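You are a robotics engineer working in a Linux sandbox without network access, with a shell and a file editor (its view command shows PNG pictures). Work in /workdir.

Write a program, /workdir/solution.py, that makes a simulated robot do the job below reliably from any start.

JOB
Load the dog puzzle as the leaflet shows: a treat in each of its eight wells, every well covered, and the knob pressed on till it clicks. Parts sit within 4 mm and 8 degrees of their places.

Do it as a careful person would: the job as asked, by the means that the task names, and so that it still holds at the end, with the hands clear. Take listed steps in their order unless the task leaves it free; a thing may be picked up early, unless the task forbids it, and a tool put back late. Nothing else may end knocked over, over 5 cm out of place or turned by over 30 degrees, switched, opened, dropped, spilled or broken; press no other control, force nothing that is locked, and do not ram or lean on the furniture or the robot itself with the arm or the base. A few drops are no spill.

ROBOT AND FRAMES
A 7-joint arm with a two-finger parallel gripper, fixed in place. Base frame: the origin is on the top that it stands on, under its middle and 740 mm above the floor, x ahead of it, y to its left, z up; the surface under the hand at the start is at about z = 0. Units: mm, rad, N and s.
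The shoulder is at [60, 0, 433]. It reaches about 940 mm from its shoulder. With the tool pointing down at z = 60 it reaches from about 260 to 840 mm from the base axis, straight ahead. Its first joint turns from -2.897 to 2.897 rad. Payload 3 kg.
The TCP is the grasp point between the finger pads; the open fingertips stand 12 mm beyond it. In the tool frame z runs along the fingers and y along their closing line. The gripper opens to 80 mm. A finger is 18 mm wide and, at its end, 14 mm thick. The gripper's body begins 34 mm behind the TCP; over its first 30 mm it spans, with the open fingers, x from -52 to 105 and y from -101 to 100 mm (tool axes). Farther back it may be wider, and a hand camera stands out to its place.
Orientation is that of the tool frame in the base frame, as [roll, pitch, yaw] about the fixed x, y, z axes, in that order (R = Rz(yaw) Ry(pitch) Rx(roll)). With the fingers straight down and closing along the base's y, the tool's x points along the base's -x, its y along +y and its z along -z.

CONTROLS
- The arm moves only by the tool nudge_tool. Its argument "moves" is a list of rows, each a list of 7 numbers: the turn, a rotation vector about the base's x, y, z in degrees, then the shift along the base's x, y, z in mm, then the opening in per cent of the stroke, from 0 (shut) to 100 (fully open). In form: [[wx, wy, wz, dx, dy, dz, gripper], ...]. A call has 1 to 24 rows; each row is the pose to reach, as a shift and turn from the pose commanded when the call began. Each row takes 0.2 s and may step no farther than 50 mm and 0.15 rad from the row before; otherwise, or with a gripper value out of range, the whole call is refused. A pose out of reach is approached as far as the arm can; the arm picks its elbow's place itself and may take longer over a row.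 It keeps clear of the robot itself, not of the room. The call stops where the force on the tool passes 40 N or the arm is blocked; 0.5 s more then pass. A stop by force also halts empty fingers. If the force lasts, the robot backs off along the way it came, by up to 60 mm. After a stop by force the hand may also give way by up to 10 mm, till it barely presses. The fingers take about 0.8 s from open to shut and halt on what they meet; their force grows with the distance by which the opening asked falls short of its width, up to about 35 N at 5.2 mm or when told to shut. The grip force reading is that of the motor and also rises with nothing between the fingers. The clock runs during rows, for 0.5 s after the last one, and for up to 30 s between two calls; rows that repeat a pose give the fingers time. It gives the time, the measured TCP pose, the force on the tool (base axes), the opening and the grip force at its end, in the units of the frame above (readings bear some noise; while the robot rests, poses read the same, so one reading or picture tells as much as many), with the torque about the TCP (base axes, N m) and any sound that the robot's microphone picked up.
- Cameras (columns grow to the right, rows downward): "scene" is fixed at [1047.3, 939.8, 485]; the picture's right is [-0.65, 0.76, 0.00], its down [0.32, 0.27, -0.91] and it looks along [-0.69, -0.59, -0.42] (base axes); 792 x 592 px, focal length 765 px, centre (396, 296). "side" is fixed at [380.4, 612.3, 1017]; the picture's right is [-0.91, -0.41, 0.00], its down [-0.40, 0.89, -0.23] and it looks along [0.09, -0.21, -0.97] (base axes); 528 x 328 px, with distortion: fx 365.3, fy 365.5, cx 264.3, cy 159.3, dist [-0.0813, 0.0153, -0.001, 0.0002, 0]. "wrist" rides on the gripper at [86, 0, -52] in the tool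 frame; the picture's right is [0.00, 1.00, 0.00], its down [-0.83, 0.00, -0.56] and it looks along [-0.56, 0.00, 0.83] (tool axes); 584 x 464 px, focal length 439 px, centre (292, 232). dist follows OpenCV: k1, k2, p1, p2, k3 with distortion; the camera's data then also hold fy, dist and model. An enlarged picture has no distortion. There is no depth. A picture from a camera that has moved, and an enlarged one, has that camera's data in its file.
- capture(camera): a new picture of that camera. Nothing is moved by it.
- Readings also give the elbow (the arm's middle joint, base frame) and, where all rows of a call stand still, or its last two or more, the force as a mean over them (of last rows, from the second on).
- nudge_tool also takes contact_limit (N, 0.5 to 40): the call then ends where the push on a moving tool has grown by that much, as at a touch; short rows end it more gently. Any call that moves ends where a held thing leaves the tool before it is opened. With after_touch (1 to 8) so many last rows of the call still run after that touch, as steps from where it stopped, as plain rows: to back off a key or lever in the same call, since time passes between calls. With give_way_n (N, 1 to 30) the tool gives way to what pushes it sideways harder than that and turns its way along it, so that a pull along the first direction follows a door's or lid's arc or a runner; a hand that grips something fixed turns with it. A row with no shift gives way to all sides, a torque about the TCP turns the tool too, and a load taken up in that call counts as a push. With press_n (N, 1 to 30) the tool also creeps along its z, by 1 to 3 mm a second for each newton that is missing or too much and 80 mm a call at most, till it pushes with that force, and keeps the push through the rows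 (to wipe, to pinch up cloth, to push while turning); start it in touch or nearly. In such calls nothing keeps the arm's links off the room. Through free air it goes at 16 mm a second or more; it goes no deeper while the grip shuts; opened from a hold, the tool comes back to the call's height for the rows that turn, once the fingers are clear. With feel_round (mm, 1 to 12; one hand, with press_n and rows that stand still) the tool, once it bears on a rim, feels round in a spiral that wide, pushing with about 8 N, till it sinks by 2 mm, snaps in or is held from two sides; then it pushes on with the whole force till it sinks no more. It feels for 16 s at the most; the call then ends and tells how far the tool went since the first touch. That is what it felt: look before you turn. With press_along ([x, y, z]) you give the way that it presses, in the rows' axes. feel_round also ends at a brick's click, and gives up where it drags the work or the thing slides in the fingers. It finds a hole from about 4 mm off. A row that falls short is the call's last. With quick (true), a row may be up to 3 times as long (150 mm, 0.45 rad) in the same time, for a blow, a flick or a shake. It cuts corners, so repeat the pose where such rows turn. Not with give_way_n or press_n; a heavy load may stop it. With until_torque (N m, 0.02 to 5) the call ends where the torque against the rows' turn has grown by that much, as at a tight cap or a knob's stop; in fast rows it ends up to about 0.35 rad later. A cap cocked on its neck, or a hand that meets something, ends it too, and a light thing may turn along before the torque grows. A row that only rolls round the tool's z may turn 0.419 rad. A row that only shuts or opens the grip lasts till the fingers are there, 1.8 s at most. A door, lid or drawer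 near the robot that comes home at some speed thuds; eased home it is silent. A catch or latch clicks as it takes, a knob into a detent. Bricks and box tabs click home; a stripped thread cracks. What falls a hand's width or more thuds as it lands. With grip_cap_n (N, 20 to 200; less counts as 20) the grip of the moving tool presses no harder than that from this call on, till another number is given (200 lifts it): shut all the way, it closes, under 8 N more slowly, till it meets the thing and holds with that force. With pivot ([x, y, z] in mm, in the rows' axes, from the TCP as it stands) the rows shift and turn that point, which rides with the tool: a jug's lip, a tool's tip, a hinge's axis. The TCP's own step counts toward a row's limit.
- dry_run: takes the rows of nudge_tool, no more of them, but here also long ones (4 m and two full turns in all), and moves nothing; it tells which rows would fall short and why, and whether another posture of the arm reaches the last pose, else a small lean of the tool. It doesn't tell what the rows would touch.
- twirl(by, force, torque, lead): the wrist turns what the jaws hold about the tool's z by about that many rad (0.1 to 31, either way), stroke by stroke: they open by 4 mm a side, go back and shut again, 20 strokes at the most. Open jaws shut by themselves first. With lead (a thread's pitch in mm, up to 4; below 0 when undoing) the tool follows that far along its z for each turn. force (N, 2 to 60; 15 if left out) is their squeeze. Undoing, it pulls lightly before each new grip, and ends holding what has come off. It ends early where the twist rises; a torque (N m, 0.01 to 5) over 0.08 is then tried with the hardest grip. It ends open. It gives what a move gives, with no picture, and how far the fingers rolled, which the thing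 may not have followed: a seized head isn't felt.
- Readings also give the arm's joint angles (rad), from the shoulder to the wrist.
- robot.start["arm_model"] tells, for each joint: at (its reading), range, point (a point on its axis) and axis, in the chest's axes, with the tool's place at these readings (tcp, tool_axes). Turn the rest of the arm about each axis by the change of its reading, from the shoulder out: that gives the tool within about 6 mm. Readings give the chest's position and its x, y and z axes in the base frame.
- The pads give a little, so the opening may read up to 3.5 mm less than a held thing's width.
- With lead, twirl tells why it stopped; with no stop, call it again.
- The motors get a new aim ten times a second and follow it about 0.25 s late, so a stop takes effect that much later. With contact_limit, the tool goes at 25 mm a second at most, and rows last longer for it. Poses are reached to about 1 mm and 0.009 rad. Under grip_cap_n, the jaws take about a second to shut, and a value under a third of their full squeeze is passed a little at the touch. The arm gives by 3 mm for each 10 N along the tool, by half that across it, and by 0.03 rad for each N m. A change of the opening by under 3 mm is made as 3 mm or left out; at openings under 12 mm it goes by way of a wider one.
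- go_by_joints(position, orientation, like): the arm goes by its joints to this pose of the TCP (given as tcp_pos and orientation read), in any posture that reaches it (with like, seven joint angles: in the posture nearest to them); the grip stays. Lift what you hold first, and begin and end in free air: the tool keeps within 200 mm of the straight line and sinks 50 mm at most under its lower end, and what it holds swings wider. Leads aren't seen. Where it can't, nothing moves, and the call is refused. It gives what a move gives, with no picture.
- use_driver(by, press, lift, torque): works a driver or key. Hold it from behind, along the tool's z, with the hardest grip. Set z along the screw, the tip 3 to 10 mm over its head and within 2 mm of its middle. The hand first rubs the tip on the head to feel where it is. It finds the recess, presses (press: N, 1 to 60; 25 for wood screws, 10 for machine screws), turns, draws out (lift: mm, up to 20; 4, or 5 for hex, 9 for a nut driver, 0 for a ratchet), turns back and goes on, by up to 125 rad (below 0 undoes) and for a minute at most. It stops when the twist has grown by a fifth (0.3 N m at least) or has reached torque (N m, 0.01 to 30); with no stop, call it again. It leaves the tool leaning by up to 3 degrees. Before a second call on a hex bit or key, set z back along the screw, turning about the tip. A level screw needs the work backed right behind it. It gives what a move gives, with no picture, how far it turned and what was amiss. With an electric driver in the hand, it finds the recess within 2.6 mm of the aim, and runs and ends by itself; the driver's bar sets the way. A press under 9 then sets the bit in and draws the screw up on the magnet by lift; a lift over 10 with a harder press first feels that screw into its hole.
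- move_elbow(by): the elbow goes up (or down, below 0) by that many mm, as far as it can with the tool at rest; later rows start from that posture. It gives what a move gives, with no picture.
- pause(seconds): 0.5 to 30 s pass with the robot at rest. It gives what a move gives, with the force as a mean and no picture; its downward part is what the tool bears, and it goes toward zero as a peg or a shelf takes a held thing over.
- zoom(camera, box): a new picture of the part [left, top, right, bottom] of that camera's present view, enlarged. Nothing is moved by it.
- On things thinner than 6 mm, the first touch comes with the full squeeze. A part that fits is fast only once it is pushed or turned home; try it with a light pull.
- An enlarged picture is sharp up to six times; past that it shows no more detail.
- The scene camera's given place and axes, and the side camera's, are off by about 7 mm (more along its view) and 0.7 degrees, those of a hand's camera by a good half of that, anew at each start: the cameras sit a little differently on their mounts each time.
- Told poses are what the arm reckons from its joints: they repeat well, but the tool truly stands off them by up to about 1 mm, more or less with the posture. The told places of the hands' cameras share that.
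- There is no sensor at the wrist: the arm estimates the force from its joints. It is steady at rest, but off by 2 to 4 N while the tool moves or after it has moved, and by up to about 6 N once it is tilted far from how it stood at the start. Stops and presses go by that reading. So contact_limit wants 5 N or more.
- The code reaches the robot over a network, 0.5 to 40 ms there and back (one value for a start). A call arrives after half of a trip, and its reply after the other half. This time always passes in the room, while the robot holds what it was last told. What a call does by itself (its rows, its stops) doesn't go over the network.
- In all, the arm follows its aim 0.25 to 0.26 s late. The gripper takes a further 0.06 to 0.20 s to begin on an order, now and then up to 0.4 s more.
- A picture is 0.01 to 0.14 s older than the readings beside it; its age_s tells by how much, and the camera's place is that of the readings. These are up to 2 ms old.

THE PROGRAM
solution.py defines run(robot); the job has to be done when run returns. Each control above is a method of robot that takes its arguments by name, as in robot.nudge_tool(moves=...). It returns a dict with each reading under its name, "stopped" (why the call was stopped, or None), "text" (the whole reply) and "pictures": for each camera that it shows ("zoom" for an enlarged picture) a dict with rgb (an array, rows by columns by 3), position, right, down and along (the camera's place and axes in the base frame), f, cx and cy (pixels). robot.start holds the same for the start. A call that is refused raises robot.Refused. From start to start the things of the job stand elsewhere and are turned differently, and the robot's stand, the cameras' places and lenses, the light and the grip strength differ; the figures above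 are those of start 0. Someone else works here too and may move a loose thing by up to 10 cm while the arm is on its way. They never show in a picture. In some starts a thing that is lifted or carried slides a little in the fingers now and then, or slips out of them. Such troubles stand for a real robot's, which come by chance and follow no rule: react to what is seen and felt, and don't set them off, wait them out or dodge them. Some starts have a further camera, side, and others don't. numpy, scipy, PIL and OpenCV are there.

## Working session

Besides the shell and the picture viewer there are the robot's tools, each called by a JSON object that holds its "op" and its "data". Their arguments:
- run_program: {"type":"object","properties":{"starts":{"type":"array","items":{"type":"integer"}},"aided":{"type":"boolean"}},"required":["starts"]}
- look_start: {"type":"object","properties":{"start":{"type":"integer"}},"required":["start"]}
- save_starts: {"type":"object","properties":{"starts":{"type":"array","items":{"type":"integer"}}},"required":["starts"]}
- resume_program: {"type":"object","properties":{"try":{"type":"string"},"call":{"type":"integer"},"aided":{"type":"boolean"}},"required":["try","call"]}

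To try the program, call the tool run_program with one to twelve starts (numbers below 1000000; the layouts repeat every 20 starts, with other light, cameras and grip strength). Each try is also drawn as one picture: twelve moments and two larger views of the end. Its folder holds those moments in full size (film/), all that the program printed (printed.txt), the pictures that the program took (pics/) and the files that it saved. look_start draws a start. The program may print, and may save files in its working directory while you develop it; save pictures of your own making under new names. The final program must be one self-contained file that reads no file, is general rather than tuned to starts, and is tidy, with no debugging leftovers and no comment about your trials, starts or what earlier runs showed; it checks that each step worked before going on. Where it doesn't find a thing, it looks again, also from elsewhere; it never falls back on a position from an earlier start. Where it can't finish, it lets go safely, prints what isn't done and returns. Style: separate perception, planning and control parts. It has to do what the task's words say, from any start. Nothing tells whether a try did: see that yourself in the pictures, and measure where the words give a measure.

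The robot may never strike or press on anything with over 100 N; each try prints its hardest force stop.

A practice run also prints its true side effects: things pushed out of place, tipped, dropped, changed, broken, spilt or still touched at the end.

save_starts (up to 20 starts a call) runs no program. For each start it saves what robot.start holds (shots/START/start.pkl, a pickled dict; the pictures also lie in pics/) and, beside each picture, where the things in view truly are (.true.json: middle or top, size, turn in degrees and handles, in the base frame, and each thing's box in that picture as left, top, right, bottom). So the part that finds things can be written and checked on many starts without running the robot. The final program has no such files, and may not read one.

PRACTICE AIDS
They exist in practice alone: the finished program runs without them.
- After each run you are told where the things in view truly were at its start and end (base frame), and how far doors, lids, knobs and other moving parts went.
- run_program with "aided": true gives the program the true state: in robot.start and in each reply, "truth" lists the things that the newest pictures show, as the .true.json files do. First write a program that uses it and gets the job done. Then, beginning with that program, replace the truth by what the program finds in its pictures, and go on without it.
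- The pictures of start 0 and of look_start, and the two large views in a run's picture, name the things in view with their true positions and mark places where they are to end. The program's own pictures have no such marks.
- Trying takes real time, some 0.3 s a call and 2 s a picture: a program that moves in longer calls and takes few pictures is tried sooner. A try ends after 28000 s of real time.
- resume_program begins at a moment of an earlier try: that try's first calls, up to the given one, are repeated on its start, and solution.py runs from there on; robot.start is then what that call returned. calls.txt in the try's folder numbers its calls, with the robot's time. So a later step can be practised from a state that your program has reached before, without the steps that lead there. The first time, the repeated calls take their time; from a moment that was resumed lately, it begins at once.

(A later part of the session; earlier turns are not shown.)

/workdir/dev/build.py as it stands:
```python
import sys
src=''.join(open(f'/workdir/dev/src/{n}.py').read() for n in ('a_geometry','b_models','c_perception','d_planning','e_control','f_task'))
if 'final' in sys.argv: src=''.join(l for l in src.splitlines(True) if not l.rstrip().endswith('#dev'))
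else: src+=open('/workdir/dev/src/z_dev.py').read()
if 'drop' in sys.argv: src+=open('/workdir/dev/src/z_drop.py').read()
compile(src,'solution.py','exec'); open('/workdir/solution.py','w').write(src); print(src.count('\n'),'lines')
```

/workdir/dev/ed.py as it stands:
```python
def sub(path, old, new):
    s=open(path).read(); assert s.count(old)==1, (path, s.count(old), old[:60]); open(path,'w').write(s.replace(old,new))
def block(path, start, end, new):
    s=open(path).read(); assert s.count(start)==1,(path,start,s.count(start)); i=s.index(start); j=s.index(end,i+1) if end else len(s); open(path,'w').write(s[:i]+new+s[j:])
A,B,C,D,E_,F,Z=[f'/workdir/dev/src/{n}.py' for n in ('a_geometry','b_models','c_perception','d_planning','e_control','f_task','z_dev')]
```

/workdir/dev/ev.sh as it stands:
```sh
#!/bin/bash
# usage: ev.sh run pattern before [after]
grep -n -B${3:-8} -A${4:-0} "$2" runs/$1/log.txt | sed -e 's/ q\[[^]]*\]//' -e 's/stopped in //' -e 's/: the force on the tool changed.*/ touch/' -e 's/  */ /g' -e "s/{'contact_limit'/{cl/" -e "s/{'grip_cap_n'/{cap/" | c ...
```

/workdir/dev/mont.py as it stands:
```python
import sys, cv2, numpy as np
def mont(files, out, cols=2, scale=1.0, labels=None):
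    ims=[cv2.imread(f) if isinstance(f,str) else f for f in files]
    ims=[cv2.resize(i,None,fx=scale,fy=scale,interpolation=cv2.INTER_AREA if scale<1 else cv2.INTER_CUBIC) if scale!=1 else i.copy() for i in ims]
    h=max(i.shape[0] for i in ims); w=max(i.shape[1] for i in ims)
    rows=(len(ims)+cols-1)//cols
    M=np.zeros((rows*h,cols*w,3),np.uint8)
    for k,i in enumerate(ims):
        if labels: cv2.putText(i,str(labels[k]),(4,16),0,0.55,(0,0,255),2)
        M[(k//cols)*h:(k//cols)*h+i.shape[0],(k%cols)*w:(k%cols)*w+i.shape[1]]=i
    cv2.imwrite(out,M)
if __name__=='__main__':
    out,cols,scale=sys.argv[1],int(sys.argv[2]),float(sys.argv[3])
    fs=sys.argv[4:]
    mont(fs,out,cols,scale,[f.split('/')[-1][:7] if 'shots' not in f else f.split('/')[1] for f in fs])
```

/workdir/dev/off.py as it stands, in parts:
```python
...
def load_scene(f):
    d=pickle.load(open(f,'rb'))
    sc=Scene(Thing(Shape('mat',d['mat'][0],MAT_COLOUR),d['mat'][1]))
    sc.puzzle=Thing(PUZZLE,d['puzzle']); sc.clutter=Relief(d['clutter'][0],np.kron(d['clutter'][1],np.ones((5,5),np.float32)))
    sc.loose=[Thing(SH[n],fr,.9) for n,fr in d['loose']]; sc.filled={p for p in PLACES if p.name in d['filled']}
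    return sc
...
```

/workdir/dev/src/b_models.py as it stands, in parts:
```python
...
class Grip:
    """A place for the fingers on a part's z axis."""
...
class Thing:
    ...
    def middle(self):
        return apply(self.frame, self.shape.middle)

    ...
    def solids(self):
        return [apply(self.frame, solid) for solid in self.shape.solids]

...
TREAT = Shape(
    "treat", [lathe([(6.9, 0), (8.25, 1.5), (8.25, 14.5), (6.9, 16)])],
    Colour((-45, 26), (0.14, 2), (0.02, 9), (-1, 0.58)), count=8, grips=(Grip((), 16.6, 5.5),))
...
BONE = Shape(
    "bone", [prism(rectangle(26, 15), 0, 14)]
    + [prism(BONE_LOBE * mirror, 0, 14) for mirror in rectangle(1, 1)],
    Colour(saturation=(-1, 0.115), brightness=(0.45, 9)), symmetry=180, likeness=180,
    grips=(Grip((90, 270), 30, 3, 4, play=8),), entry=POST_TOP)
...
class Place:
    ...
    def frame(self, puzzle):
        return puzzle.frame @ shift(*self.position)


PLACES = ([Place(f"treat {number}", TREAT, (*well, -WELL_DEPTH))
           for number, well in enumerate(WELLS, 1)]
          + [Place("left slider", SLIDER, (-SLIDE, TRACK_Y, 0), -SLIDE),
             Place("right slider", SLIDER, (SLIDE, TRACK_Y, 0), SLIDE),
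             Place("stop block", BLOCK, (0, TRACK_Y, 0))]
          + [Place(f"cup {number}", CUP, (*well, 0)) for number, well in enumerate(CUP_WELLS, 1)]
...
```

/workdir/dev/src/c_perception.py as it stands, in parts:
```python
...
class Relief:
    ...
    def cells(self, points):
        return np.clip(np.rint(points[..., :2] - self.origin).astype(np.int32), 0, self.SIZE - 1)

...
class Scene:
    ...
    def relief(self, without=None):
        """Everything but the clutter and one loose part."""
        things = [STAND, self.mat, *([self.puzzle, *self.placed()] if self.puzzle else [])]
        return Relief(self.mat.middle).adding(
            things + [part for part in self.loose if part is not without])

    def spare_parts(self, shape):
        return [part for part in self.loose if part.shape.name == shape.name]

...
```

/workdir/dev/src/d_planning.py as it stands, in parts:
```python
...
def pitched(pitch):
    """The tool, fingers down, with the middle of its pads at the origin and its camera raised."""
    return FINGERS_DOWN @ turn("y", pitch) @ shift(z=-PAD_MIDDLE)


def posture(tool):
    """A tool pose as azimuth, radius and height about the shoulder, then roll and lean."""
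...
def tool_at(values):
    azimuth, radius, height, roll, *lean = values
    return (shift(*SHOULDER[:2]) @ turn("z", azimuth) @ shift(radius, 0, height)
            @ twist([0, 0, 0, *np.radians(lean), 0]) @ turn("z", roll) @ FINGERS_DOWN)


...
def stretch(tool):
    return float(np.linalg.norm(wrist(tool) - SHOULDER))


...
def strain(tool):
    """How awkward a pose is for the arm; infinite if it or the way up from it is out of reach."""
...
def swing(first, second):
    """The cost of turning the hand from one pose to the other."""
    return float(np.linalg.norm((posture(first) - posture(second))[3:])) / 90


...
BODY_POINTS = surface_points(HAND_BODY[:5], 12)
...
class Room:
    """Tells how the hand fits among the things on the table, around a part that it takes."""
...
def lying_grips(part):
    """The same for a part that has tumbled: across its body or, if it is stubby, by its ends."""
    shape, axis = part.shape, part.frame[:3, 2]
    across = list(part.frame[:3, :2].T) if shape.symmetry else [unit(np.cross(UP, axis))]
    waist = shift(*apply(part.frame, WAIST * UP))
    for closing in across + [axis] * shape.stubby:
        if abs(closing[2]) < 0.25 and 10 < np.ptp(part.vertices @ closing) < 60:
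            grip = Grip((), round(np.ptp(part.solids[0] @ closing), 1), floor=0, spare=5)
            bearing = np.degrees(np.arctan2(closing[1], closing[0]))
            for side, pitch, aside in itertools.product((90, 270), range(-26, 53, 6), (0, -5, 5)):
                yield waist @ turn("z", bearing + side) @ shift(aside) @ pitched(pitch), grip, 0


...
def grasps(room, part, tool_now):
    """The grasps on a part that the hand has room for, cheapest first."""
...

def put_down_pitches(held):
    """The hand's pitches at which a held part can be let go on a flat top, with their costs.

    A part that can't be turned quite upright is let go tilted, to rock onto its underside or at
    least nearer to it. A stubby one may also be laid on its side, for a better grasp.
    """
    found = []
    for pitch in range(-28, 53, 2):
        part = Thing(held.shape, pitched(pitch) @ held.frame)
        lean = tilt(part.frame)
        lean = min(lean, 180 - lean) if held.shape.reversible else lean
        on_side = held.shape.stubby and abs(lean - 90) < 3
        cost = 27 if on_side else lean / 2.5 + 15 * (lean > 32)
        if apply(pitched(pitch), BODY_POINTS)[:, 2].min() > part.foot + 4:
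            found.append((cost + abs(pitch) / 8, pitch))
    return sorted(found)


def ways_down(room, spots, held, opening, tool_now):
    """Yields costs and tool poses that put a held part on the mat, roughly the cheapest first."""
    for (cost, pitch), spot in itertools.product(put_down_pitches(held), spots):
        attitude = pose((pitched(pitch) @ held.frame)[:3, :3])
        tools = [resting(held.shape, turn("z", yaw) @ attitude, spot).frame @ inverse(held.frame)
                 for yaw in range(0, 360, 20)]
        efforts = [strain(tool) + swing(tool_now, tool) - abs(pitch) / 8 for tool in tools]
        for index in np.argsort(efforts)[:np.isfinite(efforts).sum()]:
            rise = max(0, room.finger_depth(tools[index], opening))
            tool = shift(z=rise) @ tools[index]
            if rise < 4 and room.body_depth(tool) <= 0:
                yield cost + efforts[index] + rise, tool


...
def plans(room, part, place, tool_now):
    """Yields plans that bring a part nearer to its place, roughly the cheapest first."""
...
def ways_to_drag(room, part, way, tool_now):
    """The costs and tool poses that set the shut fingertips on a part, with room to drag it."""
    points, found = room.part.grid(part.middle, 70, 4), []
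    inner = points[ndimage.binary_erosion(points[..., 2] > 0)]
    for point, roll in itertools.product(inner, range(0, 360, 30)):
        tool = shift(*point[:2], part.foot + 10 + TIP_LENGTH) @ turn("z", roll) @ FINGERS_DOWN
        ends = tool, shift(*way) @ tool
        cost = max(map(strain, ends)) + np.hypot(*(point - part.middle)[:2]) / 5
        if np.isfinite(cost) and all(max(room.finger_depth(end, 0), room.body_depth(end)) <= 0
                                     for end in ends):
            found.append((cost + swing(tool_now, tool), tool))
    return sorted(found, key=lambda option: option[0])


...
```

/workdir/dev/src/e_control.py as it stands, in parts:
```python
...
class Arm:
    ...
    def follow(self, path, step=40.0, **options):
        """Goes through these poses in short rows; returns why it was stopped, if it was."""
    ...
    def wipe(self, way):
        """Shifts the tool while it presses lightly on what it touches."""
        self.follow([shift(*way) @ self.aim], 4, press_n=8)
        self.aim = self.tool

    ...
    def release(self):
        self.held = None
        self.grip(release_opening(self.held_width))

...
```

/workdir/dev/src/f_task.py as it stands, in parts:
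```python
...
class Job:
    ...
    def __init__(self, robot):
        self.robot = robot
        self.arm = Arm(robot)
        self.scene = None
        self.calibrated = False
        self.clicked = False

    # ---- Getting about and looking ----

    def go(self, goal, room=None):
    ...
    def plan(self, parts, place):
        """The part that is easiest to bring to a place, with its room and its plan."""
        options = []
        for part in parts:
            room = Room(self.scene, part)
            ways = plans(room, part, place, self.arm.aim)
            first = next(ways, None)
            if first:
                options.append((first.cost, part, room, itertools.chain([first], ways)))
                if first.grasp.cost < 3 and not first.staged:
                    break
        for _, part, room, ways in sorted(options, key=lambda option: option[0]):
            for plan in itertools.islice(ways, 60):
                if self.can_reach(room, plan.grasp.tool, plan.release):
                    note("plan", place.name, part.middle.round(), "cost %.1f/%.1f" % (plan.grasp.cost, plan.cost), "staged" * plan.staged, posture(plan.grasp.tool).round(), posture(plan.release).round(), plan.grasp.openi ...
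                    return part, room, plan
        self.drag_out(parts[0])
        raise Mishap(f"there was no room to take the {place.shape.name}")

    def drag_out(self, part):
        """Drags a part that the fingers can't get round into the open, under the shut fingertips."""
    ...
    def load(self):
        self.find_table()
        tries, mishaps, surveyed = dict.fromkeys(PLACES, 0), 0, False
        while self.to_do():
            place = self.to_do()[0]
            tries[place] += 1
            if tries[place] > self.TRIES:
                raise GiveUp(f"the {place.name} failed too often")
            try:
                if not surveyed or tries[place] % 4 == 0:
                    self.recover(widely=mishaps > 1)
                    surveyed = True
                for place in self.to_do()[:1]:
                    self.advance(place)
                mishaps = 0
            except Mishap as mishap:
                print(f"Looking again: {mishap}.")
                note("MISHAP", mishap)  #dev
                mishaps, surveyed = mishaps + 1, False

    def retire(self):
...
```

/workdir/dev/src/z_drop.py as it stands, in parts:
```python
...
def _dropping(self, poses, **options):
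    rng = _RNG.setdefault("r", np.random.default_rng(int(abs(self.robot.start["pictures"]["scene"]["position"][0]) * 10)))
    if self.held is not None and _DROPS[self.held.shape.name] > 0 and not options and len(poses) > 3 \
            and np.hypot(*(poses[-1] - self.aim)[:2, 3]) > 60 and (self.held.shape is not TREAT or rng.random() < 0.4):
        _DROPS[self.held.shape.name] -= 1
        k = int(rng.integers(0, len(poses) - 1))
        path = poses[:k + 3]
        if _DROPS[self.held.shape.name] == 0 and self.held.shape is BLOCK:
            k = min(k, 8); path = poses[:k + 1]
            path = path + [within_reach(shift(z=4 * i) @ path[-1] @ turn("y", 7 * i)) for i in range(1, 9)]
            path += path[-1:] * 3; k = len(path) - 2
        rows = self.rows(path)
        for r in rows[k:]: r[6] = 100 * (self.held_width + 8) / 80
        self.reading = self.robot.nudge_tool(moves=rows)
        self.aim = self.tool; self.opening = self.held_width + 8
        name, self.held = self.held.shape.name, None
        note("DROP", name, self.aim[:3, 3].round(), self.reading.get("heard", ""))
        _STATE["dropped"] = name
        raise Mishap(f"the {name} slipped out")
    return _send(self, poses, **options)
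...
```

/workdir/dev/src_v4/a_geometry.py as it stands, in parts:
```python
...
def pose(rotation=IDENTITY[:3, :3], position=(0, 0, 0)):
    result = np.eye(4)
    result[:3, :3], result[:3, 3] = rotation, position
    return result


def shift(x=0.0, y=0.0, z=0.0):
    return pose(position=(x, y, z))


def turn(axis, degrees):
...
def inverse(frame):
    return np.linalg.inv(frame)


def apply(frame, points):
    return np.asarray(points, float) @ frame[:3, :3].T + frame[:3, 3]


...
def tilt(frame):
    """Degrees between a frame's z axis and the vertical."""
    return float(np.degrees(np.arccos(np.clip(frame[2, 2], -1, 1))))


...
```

{"op": "run_program", "data": {"starts": [61,46,50,63], "aided": true}}

```text
start 61: the program ran to its end; ended at 846 s after 667 calls; force stops 0; side effects: none; picture: runs/030_start61/film.png
truly, at the start (base frame, mm): dog puzzle base middle [355.0, 490.0, 34.0], turned 90.0 degrees; meaty dog treat middle [227.0, 301.0, 16.0], turned 144.0 degrees; meaty dog treat middle [335.0, 193.0, 8.0], turned 176.0 degrees; meaty dog treat middle [221.0, 359.0, 16.0], turned -37.0 degrees; meaty dog treat middle [384.0, 195.0, 8.0], turned 76.0 degrees; meaty dog treat middle [461.0, 197.0, 8.0], turned -68.0 degrees; meaty dog treat middle [519.0, 272.0, 16.0], turned -135.0 degrees; meaty dog treat middle [248.0, 254.0, 16.0], turned 38.0 degrees; meaty dog treat middle [464.0, 283.0, 16.0], turned -58.0 degrees; sliding cover middle [518.0, 204.0, 18.0], turned 72.0 degrees; sliding cover middle [508.0, 360.0, 22.0], turned 90.0 degrees; stop block middle [547.0, 455.0, 24.0], turned -128.0 degrees; hiding cup middle [246.0, 705.0, 30.0], turned 110.0 degrees; hiding cup middle [350.0, 700.0, 30.0], turned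 90.0 degrees; hiding cup middle [441.0, 701.0, 30.0], turned -141.0 degrees; swivel bone middle [515.0, 650.0, 15.0], turned 90.0 degrees
truly, at the end (base frame, mm): dog puzzle base middle [355.0, 490.0, 34.0], turned 90.0 degrees; meaty dog treat middle [315.0, 463.0, 22.0], turned 138.0 degrees; meaty dog treat middle [347.0, 557.0, 22.0], turned -179.0 degrees; meaty dog treat middle [315.0, 390.0, 22.0], turned -81.0 degrees; meaty dog treat middle [289.0, 587.0, 22.0], turned 117.0 degrees; meaty dog treat middle [290.0, 527.0, 22.0], turned -33.0 degrees; meaty dog treat middle [415.0, 544.0, 22.0], turned -110.0 degrees; meaty dog treat middle [415.0, 490.0, 22.0], turned 41.0 degrees; meaty dog treat middle [415.0, 437.0, 22.0], turned -40.0 degrees; sliding cover middle [416.0, 543.0, 48.0], turned 90.0 degrees; sliding cover middle [416.0, 437.0, 48.0], turned 90.0 degrees; stop block middle [414.0, 490.0, 50.0], turned -90.0 degrees; hiding cup middle [348.0, 558.0, 56.0], turned 93.0 degrees; hiding cup middle [289.0, 588.0, 56.0], turned 89.0 degrees; hiding cup middle [289.0, 526.0, 56.0], turned -140.0 degrees; swivel bone middle [315.0, 427.0, 41.0], turned 90.0 degrees
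Looking again: the bone slipped out.
Looking again: the fingers met something.
Looking again: the fingers met something.
Looking again: the knob slipped out.
The puzzle is loaded.

start 46: the program ran to its end; ended at 1471 s after 918 calls; force stops 3, the hardest at 40 N; side effects: none; picture: runs/030_start46/film.png
truly, at the start (base frame, mm): dog puzzle base middle [458.0, 166.0, 33.0], turned 93.0 degrees; meaty dog treat middle [692.0, 109.0, 16.0], turned 55.0 degrees; meaty dog treat middle [708.0, 388.0, 16.0], turned 19.0 degrees; meaty dog treat middle [746.0, 221.0, 8.0], turned -161.0 degrees; meaty dog treat middle [699.0, 156.0, 16.0], turned -138.0 degrees; meaty dog treat middle [689.0, 38.0, 8.0], turned 152.0 degrees; meaty dog treat middle [653.0, 382.0, 16.0], turned 148.0 degrees; meaty dog treat middle [793.0, 276.0, 8.0], turned -125.0 degrees; meaty dog treat middle [692.0, 196.0, 16.0], turned 179.0 degrees; sliding cover middle [798.0, 376.0, 14.0], turned 160.0 degrees; sliding cover middle [612.0, 127.0, 22.0], turned 80.0 degrees; stop block middle [479.0, 365.0, 24.0], turned -143.0 degrees; hiding cup middle [268.0, 135.0, 30.0], turned -40.0 degrees; hiding cup middle [270.0, 209.0, 30.0], turned -9.0 degrees; hiding cup middle [250.0, 280.0, 30.0], turned -180.0 degrees; swivel bone middle [286.0, 377.0, 15.0], turned -5.0 degrees
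truly, at the end (base frame, mm): dog puzzle base middle [458.0, 166.0, 33.0], turned 93.0 degrees; meaty dog treat middle [387.0, 260.0, 22.0], turned 92.0 degrees; meaty dog treat middle [423.0, 64.0, 20.0], turned -8.0 degrees; meaty dog treat middle [419.0, 137.0, 21.0], turned -119.0 degrees; meaty dog treat middle [515.0, 221.0, 22.0], turned -120.0 degrees; meaty dog treat middle [521.0, 116.0, 20.0], turned 156.0 degrees; meaty dog treat middle [518.0, 169.0, 21.0], turned 130.0 degrees; meaty dog treat middle [447.0, 232.0, 22.0], turned -74.0 degrees; meaty dog treat middle [390.0, 198.0, 21.0], turned -166.0 degrees; sliding cover middle [516.0, 222.0, 47.0], turned 93.0 degrees; sliding cover middle [521.0, 116.0, 46.0], turned 92.0 degrees; stop block middle [519.0, 168.0, 49.0], turned -87.0 degrees; hiding cup middle [391.0, 199.0, 55.0], turned -36.0 degrees; hiding cup middle [447.0, 232.0, 56.0], turned -17.0 degrees; hiding cup middle [387.0, 258.0, 56.0], turned 165.0 degrees; swivel bone middle [442.0, 371.0, 35.0], turned 1.0 degrees
Looking again: the cup slipped out.
Looking again: the bone slipped out.
Looking again: there was no room to take the bone.
Looking again: there was no room to take the bone.
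Looking again: there was no room to take the bone.
Looking again: there was no room to take the bone.
Looking again: the arm did not get through (None).
Looking again: there was no room to take the bone.
Looking again: there was no room to take the bone.
Looking again: there was no room to take the bone.
Looking again: the arm did not get through (None).
Looking again: there was no room to take the bone.
Looking again: there was no room to take the bone.
Stopping: the bone failed too often.
Not done: bone, knob

start 50: the program ran to its end; ended at 903 s after 686 calls; force stops 0; side effects: none; picture: runs/030_start50/film.png
truly, at the start (base frame, mm): dog puzzle base middle [460.0, 305.0, 34.0], turned -180.0 degrees; meaty dog treat middle [690.0, 303.0, 16.0], turned -9.0 degrees; meaty dog treat middle [724.0, 216.0, 16.0], turned -16.0 degrees; meaty dog treat middle [792.0, 388.0, 8.0], turned 5.0 degrees; meaty dog treat middle [714.0, 160.0, 8.0], turned 165.0 degrees; meaty dog treat middle [782.0, 161.0, 8.0], turned -21.0 degrees; meaty dog treat middle [650.0, 320.0, 16.0], turned 157.0 degrees; meaty dog treat middle [643.0, 266.0, 16.0], turned -107.0 degrees; meaty dog treat middle [627.0, 189.0, 16.0], turned -75.0 degrees; sliding cover middle [609.0, 453.0, 22.0], turned 110.0 degrees; sliding cover middle [559.0, 164.0, 20.0], turned 178.0 degrees; stop block middle [500.0, 462.0, 24.0], turned -180.0 degrees; hiding cup middle [232.0, 226.0, 30.0], turned 69.0 degrees; hiding cup middle [250.0, 300.0, 30.0], turned -180.0 degrees; hiding cup middle [283.0, 397.0, 30.0], turned 8.0 degrees; swivel bone middle [233.0, 476.0, 15.0], turned 2.0 degrees
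truly, at the end (base frame, mm): dog puzzle base middle [460.0, 305.0, 34.0], turned -180.0 degrees; meaty dog treat middle [513.0, 365.0, 22.0], turned 9.0 degrees; meaty dog treat middle [488.0, 265.0, 22.0], turned 3.0 degrees; meaty dog treat middle [393.0, 297.0, 22.0], turned 8.0 degrees; meaty dog treat middle [461.0, 364.0, 22.0], turned -169.0 degrees; meaty dog treat middle [561.0, 265.0, 22.0], turned 9.0 degrees; meaty dog treat middle [407.0, 364.0, 22.0], turned 173.0 degrees; meaty dog treat middle [425.0, 239.0, 22.0], turned -93.0 degrees; meaty dog treat middle [362.0, 239.0, 22.0], turned -55.0 degrees; sliding cover middle [513.0, 364.0, 48.0], turned 0.0 degrees; sliding cover middle [407.0, 366.0, 48.0], turned 180.0 degrees; stop block middle [460.0, 365.0, 50.0], turned -180.0 degrees; hiding cup middle [424.0, 240.0, 56.0], turned 56.0 degrees; hiding cup middle [393.0, 297.0, 56.0], turned 164.0 degrees; hiding cup middle [363.0, 239.0, 56.0], turned -7.0 degrees; swivel bone middle [524.0, 266.0, 41.0], turned 0.0 degrees
Looking again: there was no room to take the treat.
Looking again: the bone slipped out.
Looking again: there was no room to take the bone.
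Looking again: the arm did not get through (None).
Looking again: the fingers met something.
Looking again: the knob slipped out.
The puzzle is loaded.

start 63: the program ran to its end; ended at 805 s after 658 calls; force stops 0; side effects: none; picture: runs/030_start63/film.png
truly, at the start (base frame, mm): dog puzzle base middle [460.0, 205.0, 34.0], turned -180.0 degrees; meaty dog treat middle [788.0, 377.0, 8.0], turned -174.0 degrees; meaty dog treat middle [689.0, 277.0, 16.0], turned 19.0 degrees; meaty dog treat middle [579.0, 389.0, 16.0], turned -65.0 degrees; meaty dog treat middle [804.0, 106.0, 8.0], turned 101.0 degrees; meaty dog treat middle [742.0, 251.0, 8.0], turned 88.0 degrees; meaty dog treat middle [632.0, 143.0, 16.0], turned 108.0 degrees; meaty dog treat middle [623.0, 277.0, 16.0], turned -90.0 degrees; meaty dog treat middle [687.0, 137.0, 16.0], turned 22.0 degrees; sliding cover middle [675.0, 358.0, 22.0], turned -180.0 degrees; sliding cover middle [674.0, 53.0, 19.0], turned -81.0 degrees; stop block middle [499.0, 385.0, 24.0], turned 59.0 degrees; hiding cup middle [250.0, 120.0, 30.0], turned -180.0 degrees; hiding cup middle [250.0, 200.0, 30.0], turned -180.0 degrees; hiding cup middle [259.0, 269.0, 30.0], turned -121.0 degrees; swivel bone middle [300.0, 365.0, 15.0], turned -180.0 degrees
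truly, at the end (base frame, mm): dog puzzle base middle [460.0, 205.0, 34.0], turned -180.0 degrees; meaty dog treat middle [363.0, 139.0, 22.0], turned -127.0 degrees; meaty dog treat middle [487.0, 165.0, 22.0], turned 19.0 degrees; meaty dog treat middle [561.0, 165.0, 22.0], turned 95.0 degrees; meaty dog treat middle [394.0, 197.0, 22.0], turned 9.0 degrees; meaty dog treat middle [513.0, 265.0, 22.0], turned 46.0 degrees; sliding cover middle [512.0, 265.0, 48.0], turned 180.0 degrees; sliding cover middle [407.0, 266.0, 48.0], turned 0.0 degrees; stop block middle [461.0, 266.0, 50.0], turned 0.0 degrees; hiding cup middle [393.0, 196.0, 56.0], turned -179.0 degrees; hiding cup middle [424.0, 140.0, 56.0], turned 153.0 degrees; hiding cup middle [364.0, 140.0, 56.0], turned -149.0 degrees; swivel bone middle [524.0, 166.0, 41.0], turned -180.0 degrees; post knob middle [524.0, 165.0, 58.0], turned -29.0 degrees; prep board middle [460.0, 240.0, 4.0], turned -180.0 degrees; dog puzzle leaflet middle [381.0, -116.0, 133.0], turned -175.0 degrees
Looking again: the bone slipped out.
Looking again: the knob slipped out.
The puzzle is loaded.
```

```bash
cd /workdir; echo == 50; W=170 dev/ev.sh 030_start50 "no room to take the treat" 12 | grep -v " view " | tail -11;  W=170 dev/ev.sh 030_start50 "^drag" 0 9 | tail -10; echo == 46; grep -n "^drag\|found bone\|TRUTH" runs/030_start46/log.txt | cut -c1-130 | head -8; grep -n STOP runs/030_start46/log.txt | grep -v "changed by as" | sed 's/ q\[[^]]*\]//' | cut -c1-220
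```

```text
== 50
259-held treat [-0. -0.2 9.4] h-134.1 t179.9 sc 0.83 d[-0.1 -0.2 -0.1] r[-0. -0. 0.] 0.83 0.84 
260-puzzle puzzle [459.8 304.9 34. ] h-180.0 t0.1 sc 0.93 d[ 0.1 -0.1 0.1] r[0. 0. 0.1]
261- mv t246 [362.6 238.9 59.7] e[-0.4 0.4 0. ] 0.2 F[0.8, 0.5, -1.5] w16.0/5.9 
262- mv t247 [362.6 238.9 54.7] e[-0.3 0.3 0. ] 0.2 F[0.9, 0.7, 0.6] w16.0/5.1 {cl: 7.0} 
263-gap [-0.3 0.3 0. ]
264- mv t248 [362.6 238.9 54.7] e[-0.3 0.3 -0.1] 0.2 F[0.9, 0.6, 0.6] w27.0/0.1 
265- mv t250 [362.6 238.9 134.7] e[ 0.2 -0.1 -0.3] 0.2 F[2.1, 1.7, 0.2] w27.0/0.1 
267-puzzle puzzle [460.1 304.6 33.7] h180.0 t0.1 sc 0.95 d[ 0.3 -0.3 -0.3] r[-0. 0. -0.]
268-well 0.61 0.0
269-drag [791. 389. 8.] [-15. 37. 0.] None
270:MISHAP there was no room to take the treat
633:drag [492. 307. 42.] [ 37. -15. 0.] [494. 305. 57.]
634- mv t602 [493.5 305.4 87.1] e[-0.4 0.3 0. ] 0.2 F[1.2, 1.6, 0.0] w65.7/0.1 
635- mv t603 [493.5 305.4 81.1] e[-0.2 0.3 0.1] 0.2 F[0.8, 0.4, -0.1] w65.7/0.1 
636- mv t605 [493.5 305.4 81.1] e[-0.2 0.3 0.1] 0.2 F[0.9, 0.4, -0.1] w0.0/18.5 
637- mv t607 [493.5 305.4 54.1] e[-0.2 1. 5.6] 0.2 F[0.3, 2.1, -0.5] w0.0/18.5 {cl: 7.0} STOP row 8 touch
638- mv t609 [530.5 290.1 59.7] e[0.4 1.6 0.3] 0.2 F[1.1, 1.3, 7.3] w0.0/18.3 {'press_n': 8} 
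639-MISHAP there was no room to take the bone
640- mv t611 [530.9 291.7 140. ] e[-0.6 -0.8 -4. ] 0.1 F[0.6, 0.3, -1.4] w0.0/18.3 
641-MISHAP the arm did not get through (None)
642- mv t612 [530.3 290.9 216. ] e[0.2 0.3 0.6] 0.1 F[1.0, 0.6, -0.8] w0.0/18.3 
== 46
47:found bone [287. 377.  16.] t1 0.79; [453. -26.   7.] t21 0.24; 
554:found bone [287. 377.  15.] t1 0.80; [452. -27.   6.] t19 0.23; 
640:found bone [397. 310.  29.] t36 0.75; [452. -27.   6.] t20 0.23; 
643:TRUTH {'centre': [396.0, 310.0, 31.0], 'yaw': 3.0, 'tilt': 40, 'foot_top_z': [8.0, 53.0]}
644:drag [397. 310.  29.] [-28.  28.   0.] [399. 320.  29.]
708:found bone [388. 326.  36.] t90 0.89; [603.  -8.   9.] t4 0.20; TUMBLED
711:drag [388. 326.  36.] [-40.   0.   0.] [366. 324.  31.]
773:found bone [387. 323.  36.] t90 0.88; [603.  -8.   9.] t4 0.19; TUMBLED
511:  mv t456 [270.3 209.2 136.2] e[0.3 0.3 0.3] 0.3 F[-0.2, -2.1, -2.3] w0.0/17.2   STOP stopped in row 5: the held thing left the tool; the commanded pose is now the measured one
911:  mv t1036 [370.2 373.8  62.2] e[ -7.1 -17.2   0. ] 0.3 F[-2.5, -0.7, -0.4] w0.0/0.1 {'press_n': 8}  STOP stopped in row 7: the force on the tool passed its limit at 40 N (the readings are from after the stop); the c
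981:  mv t1148 [391.4 373.3  62. ] e[-34.8 -14.3   0. ] 0.1 F[0.3, -1.3, -1.3] w0.0/0.1 {'press_n': 8}  STOP stopped in row 3: the force on the tool passed its limit at 40 N (the readings are from after the stop); the c
1181:  mv t1469 [470.6 366.3  62.2] e[-27.3   0.6   0.4] 0.2 F[-1.9, -0.6, -2.4] w3.6/0.0 {'press_n': 8}  STOP stopped in row 5: the force on the tool passed its limit at 40 N (the readings are from after the stop); the 
```

```bash
cd /workdir && python3 - <<'EOF'
exec(open('/workdir/dev/ed.py').read())
sub(E_,'''        """Shifts the tool while it presses lightly on what it touches."""
        self.follow([shift(*way) @ self.aim], 4, press_n=8)
''','''        """Shifts the tool while it presses lightly on what it touches, then lifts it off."""
        self.follow([shift(*way) @ self.aim], 4, press_n=8)
        self.follow([shift(z=20) @ self.aim], 10)
''')
sub(D,'''        cost = max(map(strain, ends)) + np.hypot(*(point - part.middle)[:2]) / 5
''','''        cost = max(map(strain, ends)) + np.hypot(*(point - part.middle - way)[:2]) / 3
''')
sub(D,'''    """The same for a part that has tumbled: across its body or, if it is stubby, by its ends."""''','''    """The same for a part that has tumbled: across its body or, if it is low, by its faces."""''')
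sub(D,'across + [axis] * shape.stubby','across + [axis] * int(shape.height < 20)')
block(D,'def put_down_pitches(','''        tools = [resting''','''def put_down_leans(held):
    """The costs and leaning poses of the hand in which a held part can be let go on a flat top.

    A part that can't be turned quite upright is let go tilted, to rock onto its underside or at
    least nearer to it. A stubby one may also be laid on its side, for a better grasp.
    """
    found, by_faces = [], abs(held.frame[1, 2]) > 0.9
    for pitch, sideways in itertools.product(range(-28, 53, 2), (0, -22, 22) if by_faces else (0,)):
        hand = turn("x", sideways) @ pitched(pitch)
        part = Thing(held.shape, hand @ held.frame)
        lean = tilt(part.frame)
        lean = min(lean, 180 - lean) if held.shape.reversible else lean
        on_side = held.shape.stubby and abs(lean - 90) < 3
        cost = 27 if on_side else lean / 2.5 + 15 * (lean > 32)
        if apply(hand, BODY_POINTS)[:, 2].min() > part.foot + 4:
            found.append((cost + abs(pitch) / 8, hand))
    return sorted(found, key=lambda option: option[0])


def ways_down(room, spots, held, opening, tool_now):
    """Yields costs and tool poses that put a held part on the mat, roughly the cheapest first."""
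    for (cost, hand), spot in itertools.product(put_down_leans(held), spots):
        attitude = pose((hand @ held.frame)[:3, :3])
''')
sub(D,'''        efforts = [strain(tool) + swing(tool_now, tool) - abs(pitch) / 8 for tool in tools]
''','''        efforts = [strain(tool) + swing(tool_now, tool) - (180 - tilt(hand)) / 8 for tool in tools]
''')
EOF
cat > dev/t_a.py <<'EOF'
exec(open('dev/off.py').read())
now=tool_at((30,450,300,45,0,0))
sc=load_scene('runs/030_start46/scene4.pkl'); part=sc.spare_parts(BONE)[0]; room=Room(sc,part); p=next(plans(room,part,PLACES[14],now),None)
print(part.middle,tilt(part.frame),p and (round(p.cost),p.staged,posture(p.grasp.tool),p.grasp.width,posture(p.release),tilt(p.release@inverse(p.grasp.tool)@part.frame)))
ims=[]
for f in ('030_start50/scene1','030_start50/scene2','029_start50/scene1','028_start50/scene1','018_start50/scene1'):
    sc=load_scene(f'runs/{f}.pkl'); part=min(sc.spare_parts(TREAT),key=lambda t:np.hypot(*(t.middle[:2]-(792,388))))
    sc.loose=[t for t in sc.loose if t.shape is not TREAT or t is part]
    room=Room(sc,part); g=grasps(room,part,now); p=next(plans(room,part,PLACES[7],now),None)
    print(f,part.middle,round(tilt(part.frame)),len(g),g and (round(g[0].cost,1),posture(g[0].tool),round(stretch(g[0].tool))),p and round(p.cost))
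    h=np.maximum(sc.relief().heights,sc.clutter.heights); c=sc.clutter.cells(part.middle); h=h[c[1]-180:c[1]+100,c[0]-120:c[0]+120]
    ims.append(cv2.applyColorMap((np.sqrt(np.clip(h/260,0,1))*255).astype(np.uint8),cv2.COLORMAP_TURBO)[::-1])
cv2.imwrite('dev/img/a.png',np.hstack(ims))
EOF
python3 dev/t_a.py; grep -n "^dry" runs/030_start50/log.txt | cut -c1-200 | head -3;  grep -c "^dry" runs/030_start50/log.txt
```

```text
[387.7 326.1  36. ] 89.9674948573768 None
030_start50/scene1 [790.9 389.1   8.3] 0 0 [] None
030_start50/scene2 [791.2 388.7   8. ] 0 6 (np.float64(15.9), array([ 28.1, 826.6,  18.3, 151.9, -16.5, -30.9]), 708) 26
029_start50/scene1 [790.8 389.1   8.3] 0 6 (np.float64(34.3), array([ 28.1, 826.4,  18.6, 151.9, -16.5, -30.9]), 708) 43
028_start50/scene1 [790.6 389.1   8.1] 0 4 (np.float64(35.6), array([ 28.1, 826.6,  18.4, -28.1, -12.2, -22.9]), 716) 45
018_start50/scene1 [791.  389.4   8.2] 0 6 (np.float64(36.1), array([ 28.1, 827.1,  18.6, -28.1, -12.2, -22.9]), 716) 45
0
```

View /workdir/dev/img/a.png

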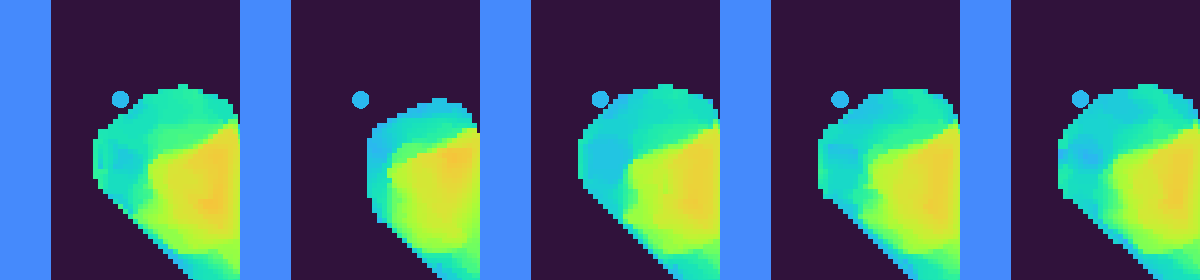

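```bash
cd /workdir && python3 - <<'EOF'
exec(open('/workdir/dev/ed.py').read())
sub(D,'''            grip = Grip((), round(np.ptp(part.solids[0] @ closing), 1), floor=0, spare=5)
''','''            width = round(np.ptp(part.solids[0] @ closing), 1)
            grip = Grip((), width, floor=0, spare=5 if shape.stubby else 12)
''')
sub(F,'''        self.drag_out(parts[0])
''','''        if self.mishaps:
            self.drag_out(parts[0])
''')
sub(F,'''        self.clicked = False

''','''        self.clicked = False
        self.mishaps = 0        # since the last step that went well

''')
sub(F,'''        tries, mishaps, surveyed = dict.fromkeys(PLACES, 0), 0, False
''','''        tries, surveyed = dict.fromkeys(PLACES, 0), False
''')
sub(F,'widely=mishaps > 1','widely=self.mishaps > 1')
sub(F,'''                mishaps = 0
            except''','''                self.mishaps = 0
            except''')
sub(F,'''                mishaps, surveyed = mishaps + 1, False
''','''                self.mishaps, surveyed = self.mishaps + 1, False
''')
EOF
python3 dev/t_a.py | head -1; sed -i 's/^_DROPS = .*/_DROPS = {"treat": 1, "slider": 1, "stop block": 1, "cup": 1, "bone": 1, "knob": 1}/' dev/src/z_drop.py; sed -i 's/if _DROPS\[self.held.shape.name\] == 0 and self.held.shape is BLOCK:/if False:/' dev/src/z_drop.py; cp -r dev/src dev/src_v5; python3 dev/build.py drop
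```

```text
[387.7 326.1  36. ] 89.9674948573768 (62, True, array([ 44.5, 466.6,  50. , 139.9,   1.3,   1.5]), np.float64(14.0), array([ 18.4, 616.9,  50.4, 121.6,  11.5, -18.7]), 67.96751466317194)
2071 lines
```

{"op": "run_program", "data": {"starts": [46,65,62,67], "aided": true}}

```text
start 46: the program ran to its end; ended at 2524 s after 1557 calls; force stops 0; side effects: none; picture: runs/031_start46/film.png
truly, at the start (base frame, mm): dog puzzle base middle [458.0, 166.0, 33.0], turned 93.0 degrees; meaty dog treat middle [692.0, 109.0, 16.0], turned 55.0 degrees; meaty dog treat middle [708.0, 388.0, 16.0], turned 19.0 degrees; meaty dog treat middle [746.0, 221.0, 8.0], turned -161.0 degrees; meaty dog treat middle [699.0, 156.0, 16.0], turned -138.0 degrees; meaty dog treat middle [689.0, 38.0, 8.0], turned 152.0 degrees; meaty dog treat middle [653.0, 382.0, 16.0], turned 148.0 degrees; meaty dog treat middle [793.0, 276.0, 8.0], turned -125.0 degrees; meaty dog treat middle [692.0, 196.0, 16.0], turned 179.0 degrees; sliding cover middle [798.0, 376.0, 14.0], turned 160.0 degrees; sliding cover middle [612.0, 127.0, 22.0], turned 80.0 degrees; stop block middle [479.0, 365.0, 24.0], turned -143.0 degrees; hiding cup middle [268.0, 135.0, 30.0], turned -40.0 degrees; hiding cup middle [270.0, 209.0, 30.0], turned -9.0 degrees; hiding cup middle [250.0, 280.0, 30.0], turned -180.0 degrees; swivel bone middle [286.0, 377.0, 15.0], turned -5.0 degrees
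truly, at the end (base frame, mm): dog puzzle base middle [458.0, 166.0, 33.0], turned 93.0 degrees; meaty dog treat middle [390.0, 199.0, 21.0], turned 76.0 degrees; meaty dog treat middle [422.0, 135.0, 21.0], turned 5.0 degrees; meaty dog treat middle [446.0, 232.0, 22.0], turned 69.0 degrees; meaty dog treat middle [521.0, 116.0, 20.0], turned -132.0 degrees; meaty dog treat middle [424.0, 63.0, 20.0], turned -164.0 degrees; meaty dog treat middle [518.0, 169.0, 21.0], turned 135.0 degrees; meaty dog treat middle [387.0, 260.0, 22.0], turned -62.0 degrees; meaty dog treat middle [516.0, 222.0, 22.0], turned -179.0 degrees; sliding cover middle [515.0, 222.0, 47.0], turned 93.0 degrees; sliding cover middle [520.0, 116.0, 46.0], turned 92.0 degrees; stop block middle [517.0, 168.0, 49.0], turned -87.0 degrees; hiding cup middle [387.0, 260.0, 56.0], turned -35.0 degrees; hiding cup middle [448.0, 233.0, 56.0], turned -27.0 degrees; hiding cup middle [389.0, 197.0, 55.0], turned 153.0 degrees; swivel bone middle [421.0, 100.0, 39.0], turned -88.0 degrees
Looking again: the treat slipped out.
Looking again: the slider slipped out.
Looking again: the slider has moved.
Looking again: the stop block slipped out.
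Looking again: the cup slipped out.
Looking again: the bone slipped out.
Looking again: there was no room to take the bone.
Looking again: there was no room to take the bone.
Looking again: there was no room to take the bone.
Looking again: there was no room to take the bone.
Looking again: there was no room to take the bone.
Looking again: there was no room to take the bone.
Looking again: the knob slipped out.
Looking again: no knob was found.
Looking again: no knob was found.
Looking again: no knob was found.
Looking again: no knob was found.
Looking again: no knob was found.
Looking again: no knob was found.
Looking again: no knob was found.
Looking again: no knob was found.
Looking again: no knob was found.
Looking again: no knob was found.
Looking again: no knob was found.
Stopping: the knob failed too often.
Not done: knob

start 65: the program ran to its end; ended at 984 s after 729 calls; force stops 0; side effects: none; picture: runs/031_start65/film.png
truly, at the start (base frame, mm): dog puzzle base middle [401.0, 166.0, 34.0], turned 85.0 degrees; meaty dog treat middle [708.0, 189.0, 8.0], turned 168.0 degrees; meaty dog treat middle [648.0, 131.0, 16.0], turned 114.0 degrees; meaty dog treat middle [626.0, 47.0, 8.0], turned 53.0 degrees; meaty dog treat middle [626.0, 94.0, 16.0], turned 22.0 degrees; meaty dog treat middle [716.0, 274.0, 8.0], turned 98.0 degrees; meaty dog treat middle [538.0, 61.0, 9.0], turned 163.0 degrees; meaty dog treat middle [586.0, 89.0, 16.0], turned 73.0 degrees; meaty dog treat middle [708.0, 337.0, 8.0], turned -122.0 degrees; sliding cover middle [559.0, 279.0, 22.0], turned 86.0 degrees; sliding cover middle [540.0, 358.0, 22.0], turned -180.0 degrees; stop block middle [450.0, 362.0, 24.0], turned -180.0 degrees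; hiding cup middle [222.0, 106.0, 30.0], turned -30.0 degrees; hiding cup middle [200.0, 200.0, 30.0], turned -180.0 degrees; hiding cup middle [200.0, 280.0, 30.0], turned -180.0 degrees; swivel bone middle [263.0, 384.0, 15.0], turned -148.0 degrees
truly, at the end (base frame, mm): dog puzzle base middle [401.0, 166.0, 34.0], turned 85.0 degrees; meaty dog treat middle [353.0, 69.0, 22.0], turned -164.0 degrees; meaty dog treat middle [338.0, 207.0, 22.0], turned 136.0 degrees; meaty dog treat middle [457.0, 108.0, 22.0], turned 59.0 degrees; meaty dog treat middle [465.0, 213.0, 22.0], turned 36.0 degrees; meaty dog treat middle [359.0, 143.0, 22.0], turned 168.0 degrees; meaty dog treat middle [397.0, 232.0, 22.0], turned 155.0 degrees; meaty dog treat middle [461.0, 161.0, 22.0], turned 82.0 degrees; meaty dog treat middle [343.0, 268.0, 22.0], turned -102.0 degrees; sliding cover middle [466.0, 214.0, 48.0], turned 85.0 degrees; sliding cover middle [456.0, 108.0, 47.0], turned 85.0 degrees; stop block middle [460.0, 161.0, 50.0], turned 85.0 degrees; hiding cup middle [399.0, 233.0, 56.0], turned -20.0 degrees; hiding cup middle [343.0, 268.0, 56.0], turned 172.0 degrees; hiding cup middle [338.0, 208.0, 56.0], turned 160.0 degrees; swivel bone middle [356.0, 106.0, 41.0], turned -94.0 degrees
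Looking again: the treat slipped out.
Looking again: the slider slipped out.
Looking again: the stop block slipped out.
Looking again: the cup slipped out.
Looking again: the bone slipped out.
Looking again: the knob slipped out.
The puzzle is loaded.

start 62: the program ran to its end; ended at 1541 s after 1079 calls; force stops 0; side effects: none; picture: runs/031_start62/film.png
truly, at the start (base frame, mm): dog puzzle base middle [460.0, 305.0, 34.0], turned 180.0 degrees; meaty dog treat middle [692.0, 143.0, 8.0], turned -167.0 degrees; meaty dog treat middle [539.0, 436.0, 16.0], turned -54.0 degrees; meaty dog treat middle [636.0, 392.0, 16.0], turned -67.0 degrees; meaty dog treat middle [686.0, 436.0, 16.0], turned -55.0 degrees; meaty dog treat middle [655.0, 274.0, 16.0], turned -78.0 degrees; meaty dog treat middle [763.0, 284.0, 8.0], turned -102.0 degrees; meaty dog treat middle [626.0, 210.0, 16.0], turned 163.0 degrees; meaty dog treat middle [650.0, 428.0, 16.0], turned -1.0 degrees; sliding cover middle [776.0, 448.0, 14.0], turned -180.0 degrees; sliding cover middle [590.0, 458.0, 22.0], turned 180.0 degrees; stop block middle [511.0, 516.0, 23.0], turned 46.0 degrees; hiding cup middle [250.0, 220.0, 30.0], turned 180.0 degrees; hiding cup middle [250.0, 300.0, 30.0], turned 180.0 degrees; hiding cup middle [250.0, 380.0, 30.0], turned 180.0 degrees; swivel bone middle [278.0, 477.0, 15.0], turned 24.0 degrees
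truly, at the end (base frame, mm): dog puzzle base middle [460.0, 305.0, 34.0], turned 180.0 degrees; meaty dog treat middle [424.0, 239.0, 22.0], turned -134.0 degrees; meaty dog treat middle [393.0, 297.0, 22.0], turned -50.0 degrees; meaty dog treat middle [461.0, 364.0, 22.0], turned -54.0 degrees; meaty dog treat middle [513.0, 367.0, 22.0], turned -42.0 degrees; meaty dog treat middle [407.0, 365.0, 22.0], turned -57.0 degrees; meaty dog treat middle [562.0, 265.0, 22.0], turned -106.0 degrees; meaty dog treat middle [363.0, 239.0, 22.0], turned 172.0 degrees; meaty dog treat middle [487.0, 265.0, 22.0], turned -3.0 degrees; sliding cover middle [407.0, 365.0, 48.0], turned 180.0 degrees; sliding cover middle [513.0, 365.0, 48.0], turned 179.0 degrees; stop block middle [461.0, 364.0, 50.0], turned 0.0 degrees; hiding cup middle [423.0, 239.0, 56.0], turned 166.0 degrees; hiding cup middle [362.0, 239.0, 56.0], turned 167.0 degrees; hiding cup middle [393.0, 297.0, 56.0], turned 151.0 degrees; swivel bone middle [524.0, 265.0, 41.0], turned 0.0 degrees
Looking again: the treat slipped out.
Looking again: the slider slipped out.
Looking again: the stop block slipped out.
Looking again: the cup slipped out.
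Looking again: the bone slipped out.
Looking again: the knob slipped out.
Looking again: no knob was found.
Looking again: no knob was found.
Looking again: no knob was found.
Looking again: no knob was found.
Looking again: no knob was found.
Looking again: no knob was found.
Looking again: no knob was found.
Looking again: no knob was found.
Looking again: no knob was found.
Looking again: no knob was found.
Looking again: no knob was found.
Stopping: the knob failed too often.
Not done: knob

start 67: the program ran to its end; ended at 1260 s after 942 calls; force stops 0; side effects: none; picture: runs/031_start67/film.png
truly, at the start (base frame, mm): dog puzzle base middle [355.0, 490.0, 34.0], turned 90.0 degrees; meaty dog treat middle [236.0, 255.0, 16.0], turned -122.0 degrees; meaty dog treat middle [457.0, 326.0, 16.0], turned 85.0 degrees; meaty dog treat middle [193.0, 209.0, 8.0], turned 87.0 degrees; meaty dog treat middle [358.0, 177.0, 8.0], turned 86.0 degrees; meaty dog treat middle [475.0, 292.0, 16.0], turned -1.0 degrees; meaty dog treat middle [202.0, 168.0, 8.0], turned -20.0 degrees; meaty dog treat middle [350.0, 323.0, 16.0], turned 26.0 degrees; meaty dog treat middle [304.0, 195.0, 8.0], turned 149.0 degrees; sliding cover middle [483.0, 209.0, 19.0], turned -133.0 degrees; sliding cover middle [532.0, 383.0, 22.0], turned -164.0 degrees; stop block middle [544.0, 476.0, 24.0], turned 146.0 degrees; hiding cup middle [270.0, 700.0, 30.0], turned 90.0 degrees; hiding cup middle [350.0, 700.0, 30.0], turned 90.0 degrees; hiding cup middle [437.0, 720.0, 30.0], turned -40.0 degrees; swivel bone middle [515.0, 650.0, 15.0], turned 90.0 degrees
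truly, at the end (base frame, mm): dog puzzle base middle [355.0, 490.0, 34.0], turned 90.0 degrees; meaty dog treat middle [316.0, 389.0, 22.0], turned -160.0 degrees; meaty dog treat middle [315.0, 463.0, 22.0], turned 101.0 degrees; meaty dog treat middle [289.0, 526.0, 22.0], turned 87.0 degrees; meaty dog treat middle [348.0, 557.0, 22.0], turned 70.0 degrees; meaty dog treat middle [414.0, 437.0, 22.0], turned -89.0 degrees; meaty dog treat middle [290.0, 587.0, 22.0], turned 11.0 degrees; meaty dog treat middle [415.0, 490.0, 22.0], turned 29.0 degrees; meaty dog treat middle [415.0, 543.0, 22.0], turned 139.0 degrees; sliding cover middle [416.0, 543.0, 48.0], turned -90.0 degrees; sliding cover middle [415.0, 438.0, 48.0], turned -90.0 degrees; stop block middle [416.0, 490.0, 50.0], turned 90.0 degrees; hiding cup middle [289.0, 527.0, 56.0], turned 76.0 degrees; hiding cup middle [346.0, 558.0, 56.0], turned 60.0 degrees; hiding cup middle [290.0, 588.0, 56.0], turned -39.0 degrees; swivel bone middle [315.0, 426.0, 41.0], turned 90.0 degrees
Looking again: the treat slipped out.
Looking again: the slider slipped out.
Looking again: the stop block slipped out.
Looking again: the cup slipped out.
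Looking again: a part did not stay where it was put.
Looking again: a part did not stay where it was put.
Looking again: the bone slipped out.
Looking again: the bone slipped out.
Looking again: the knob slipped out.
The puzzle is loaded.
```

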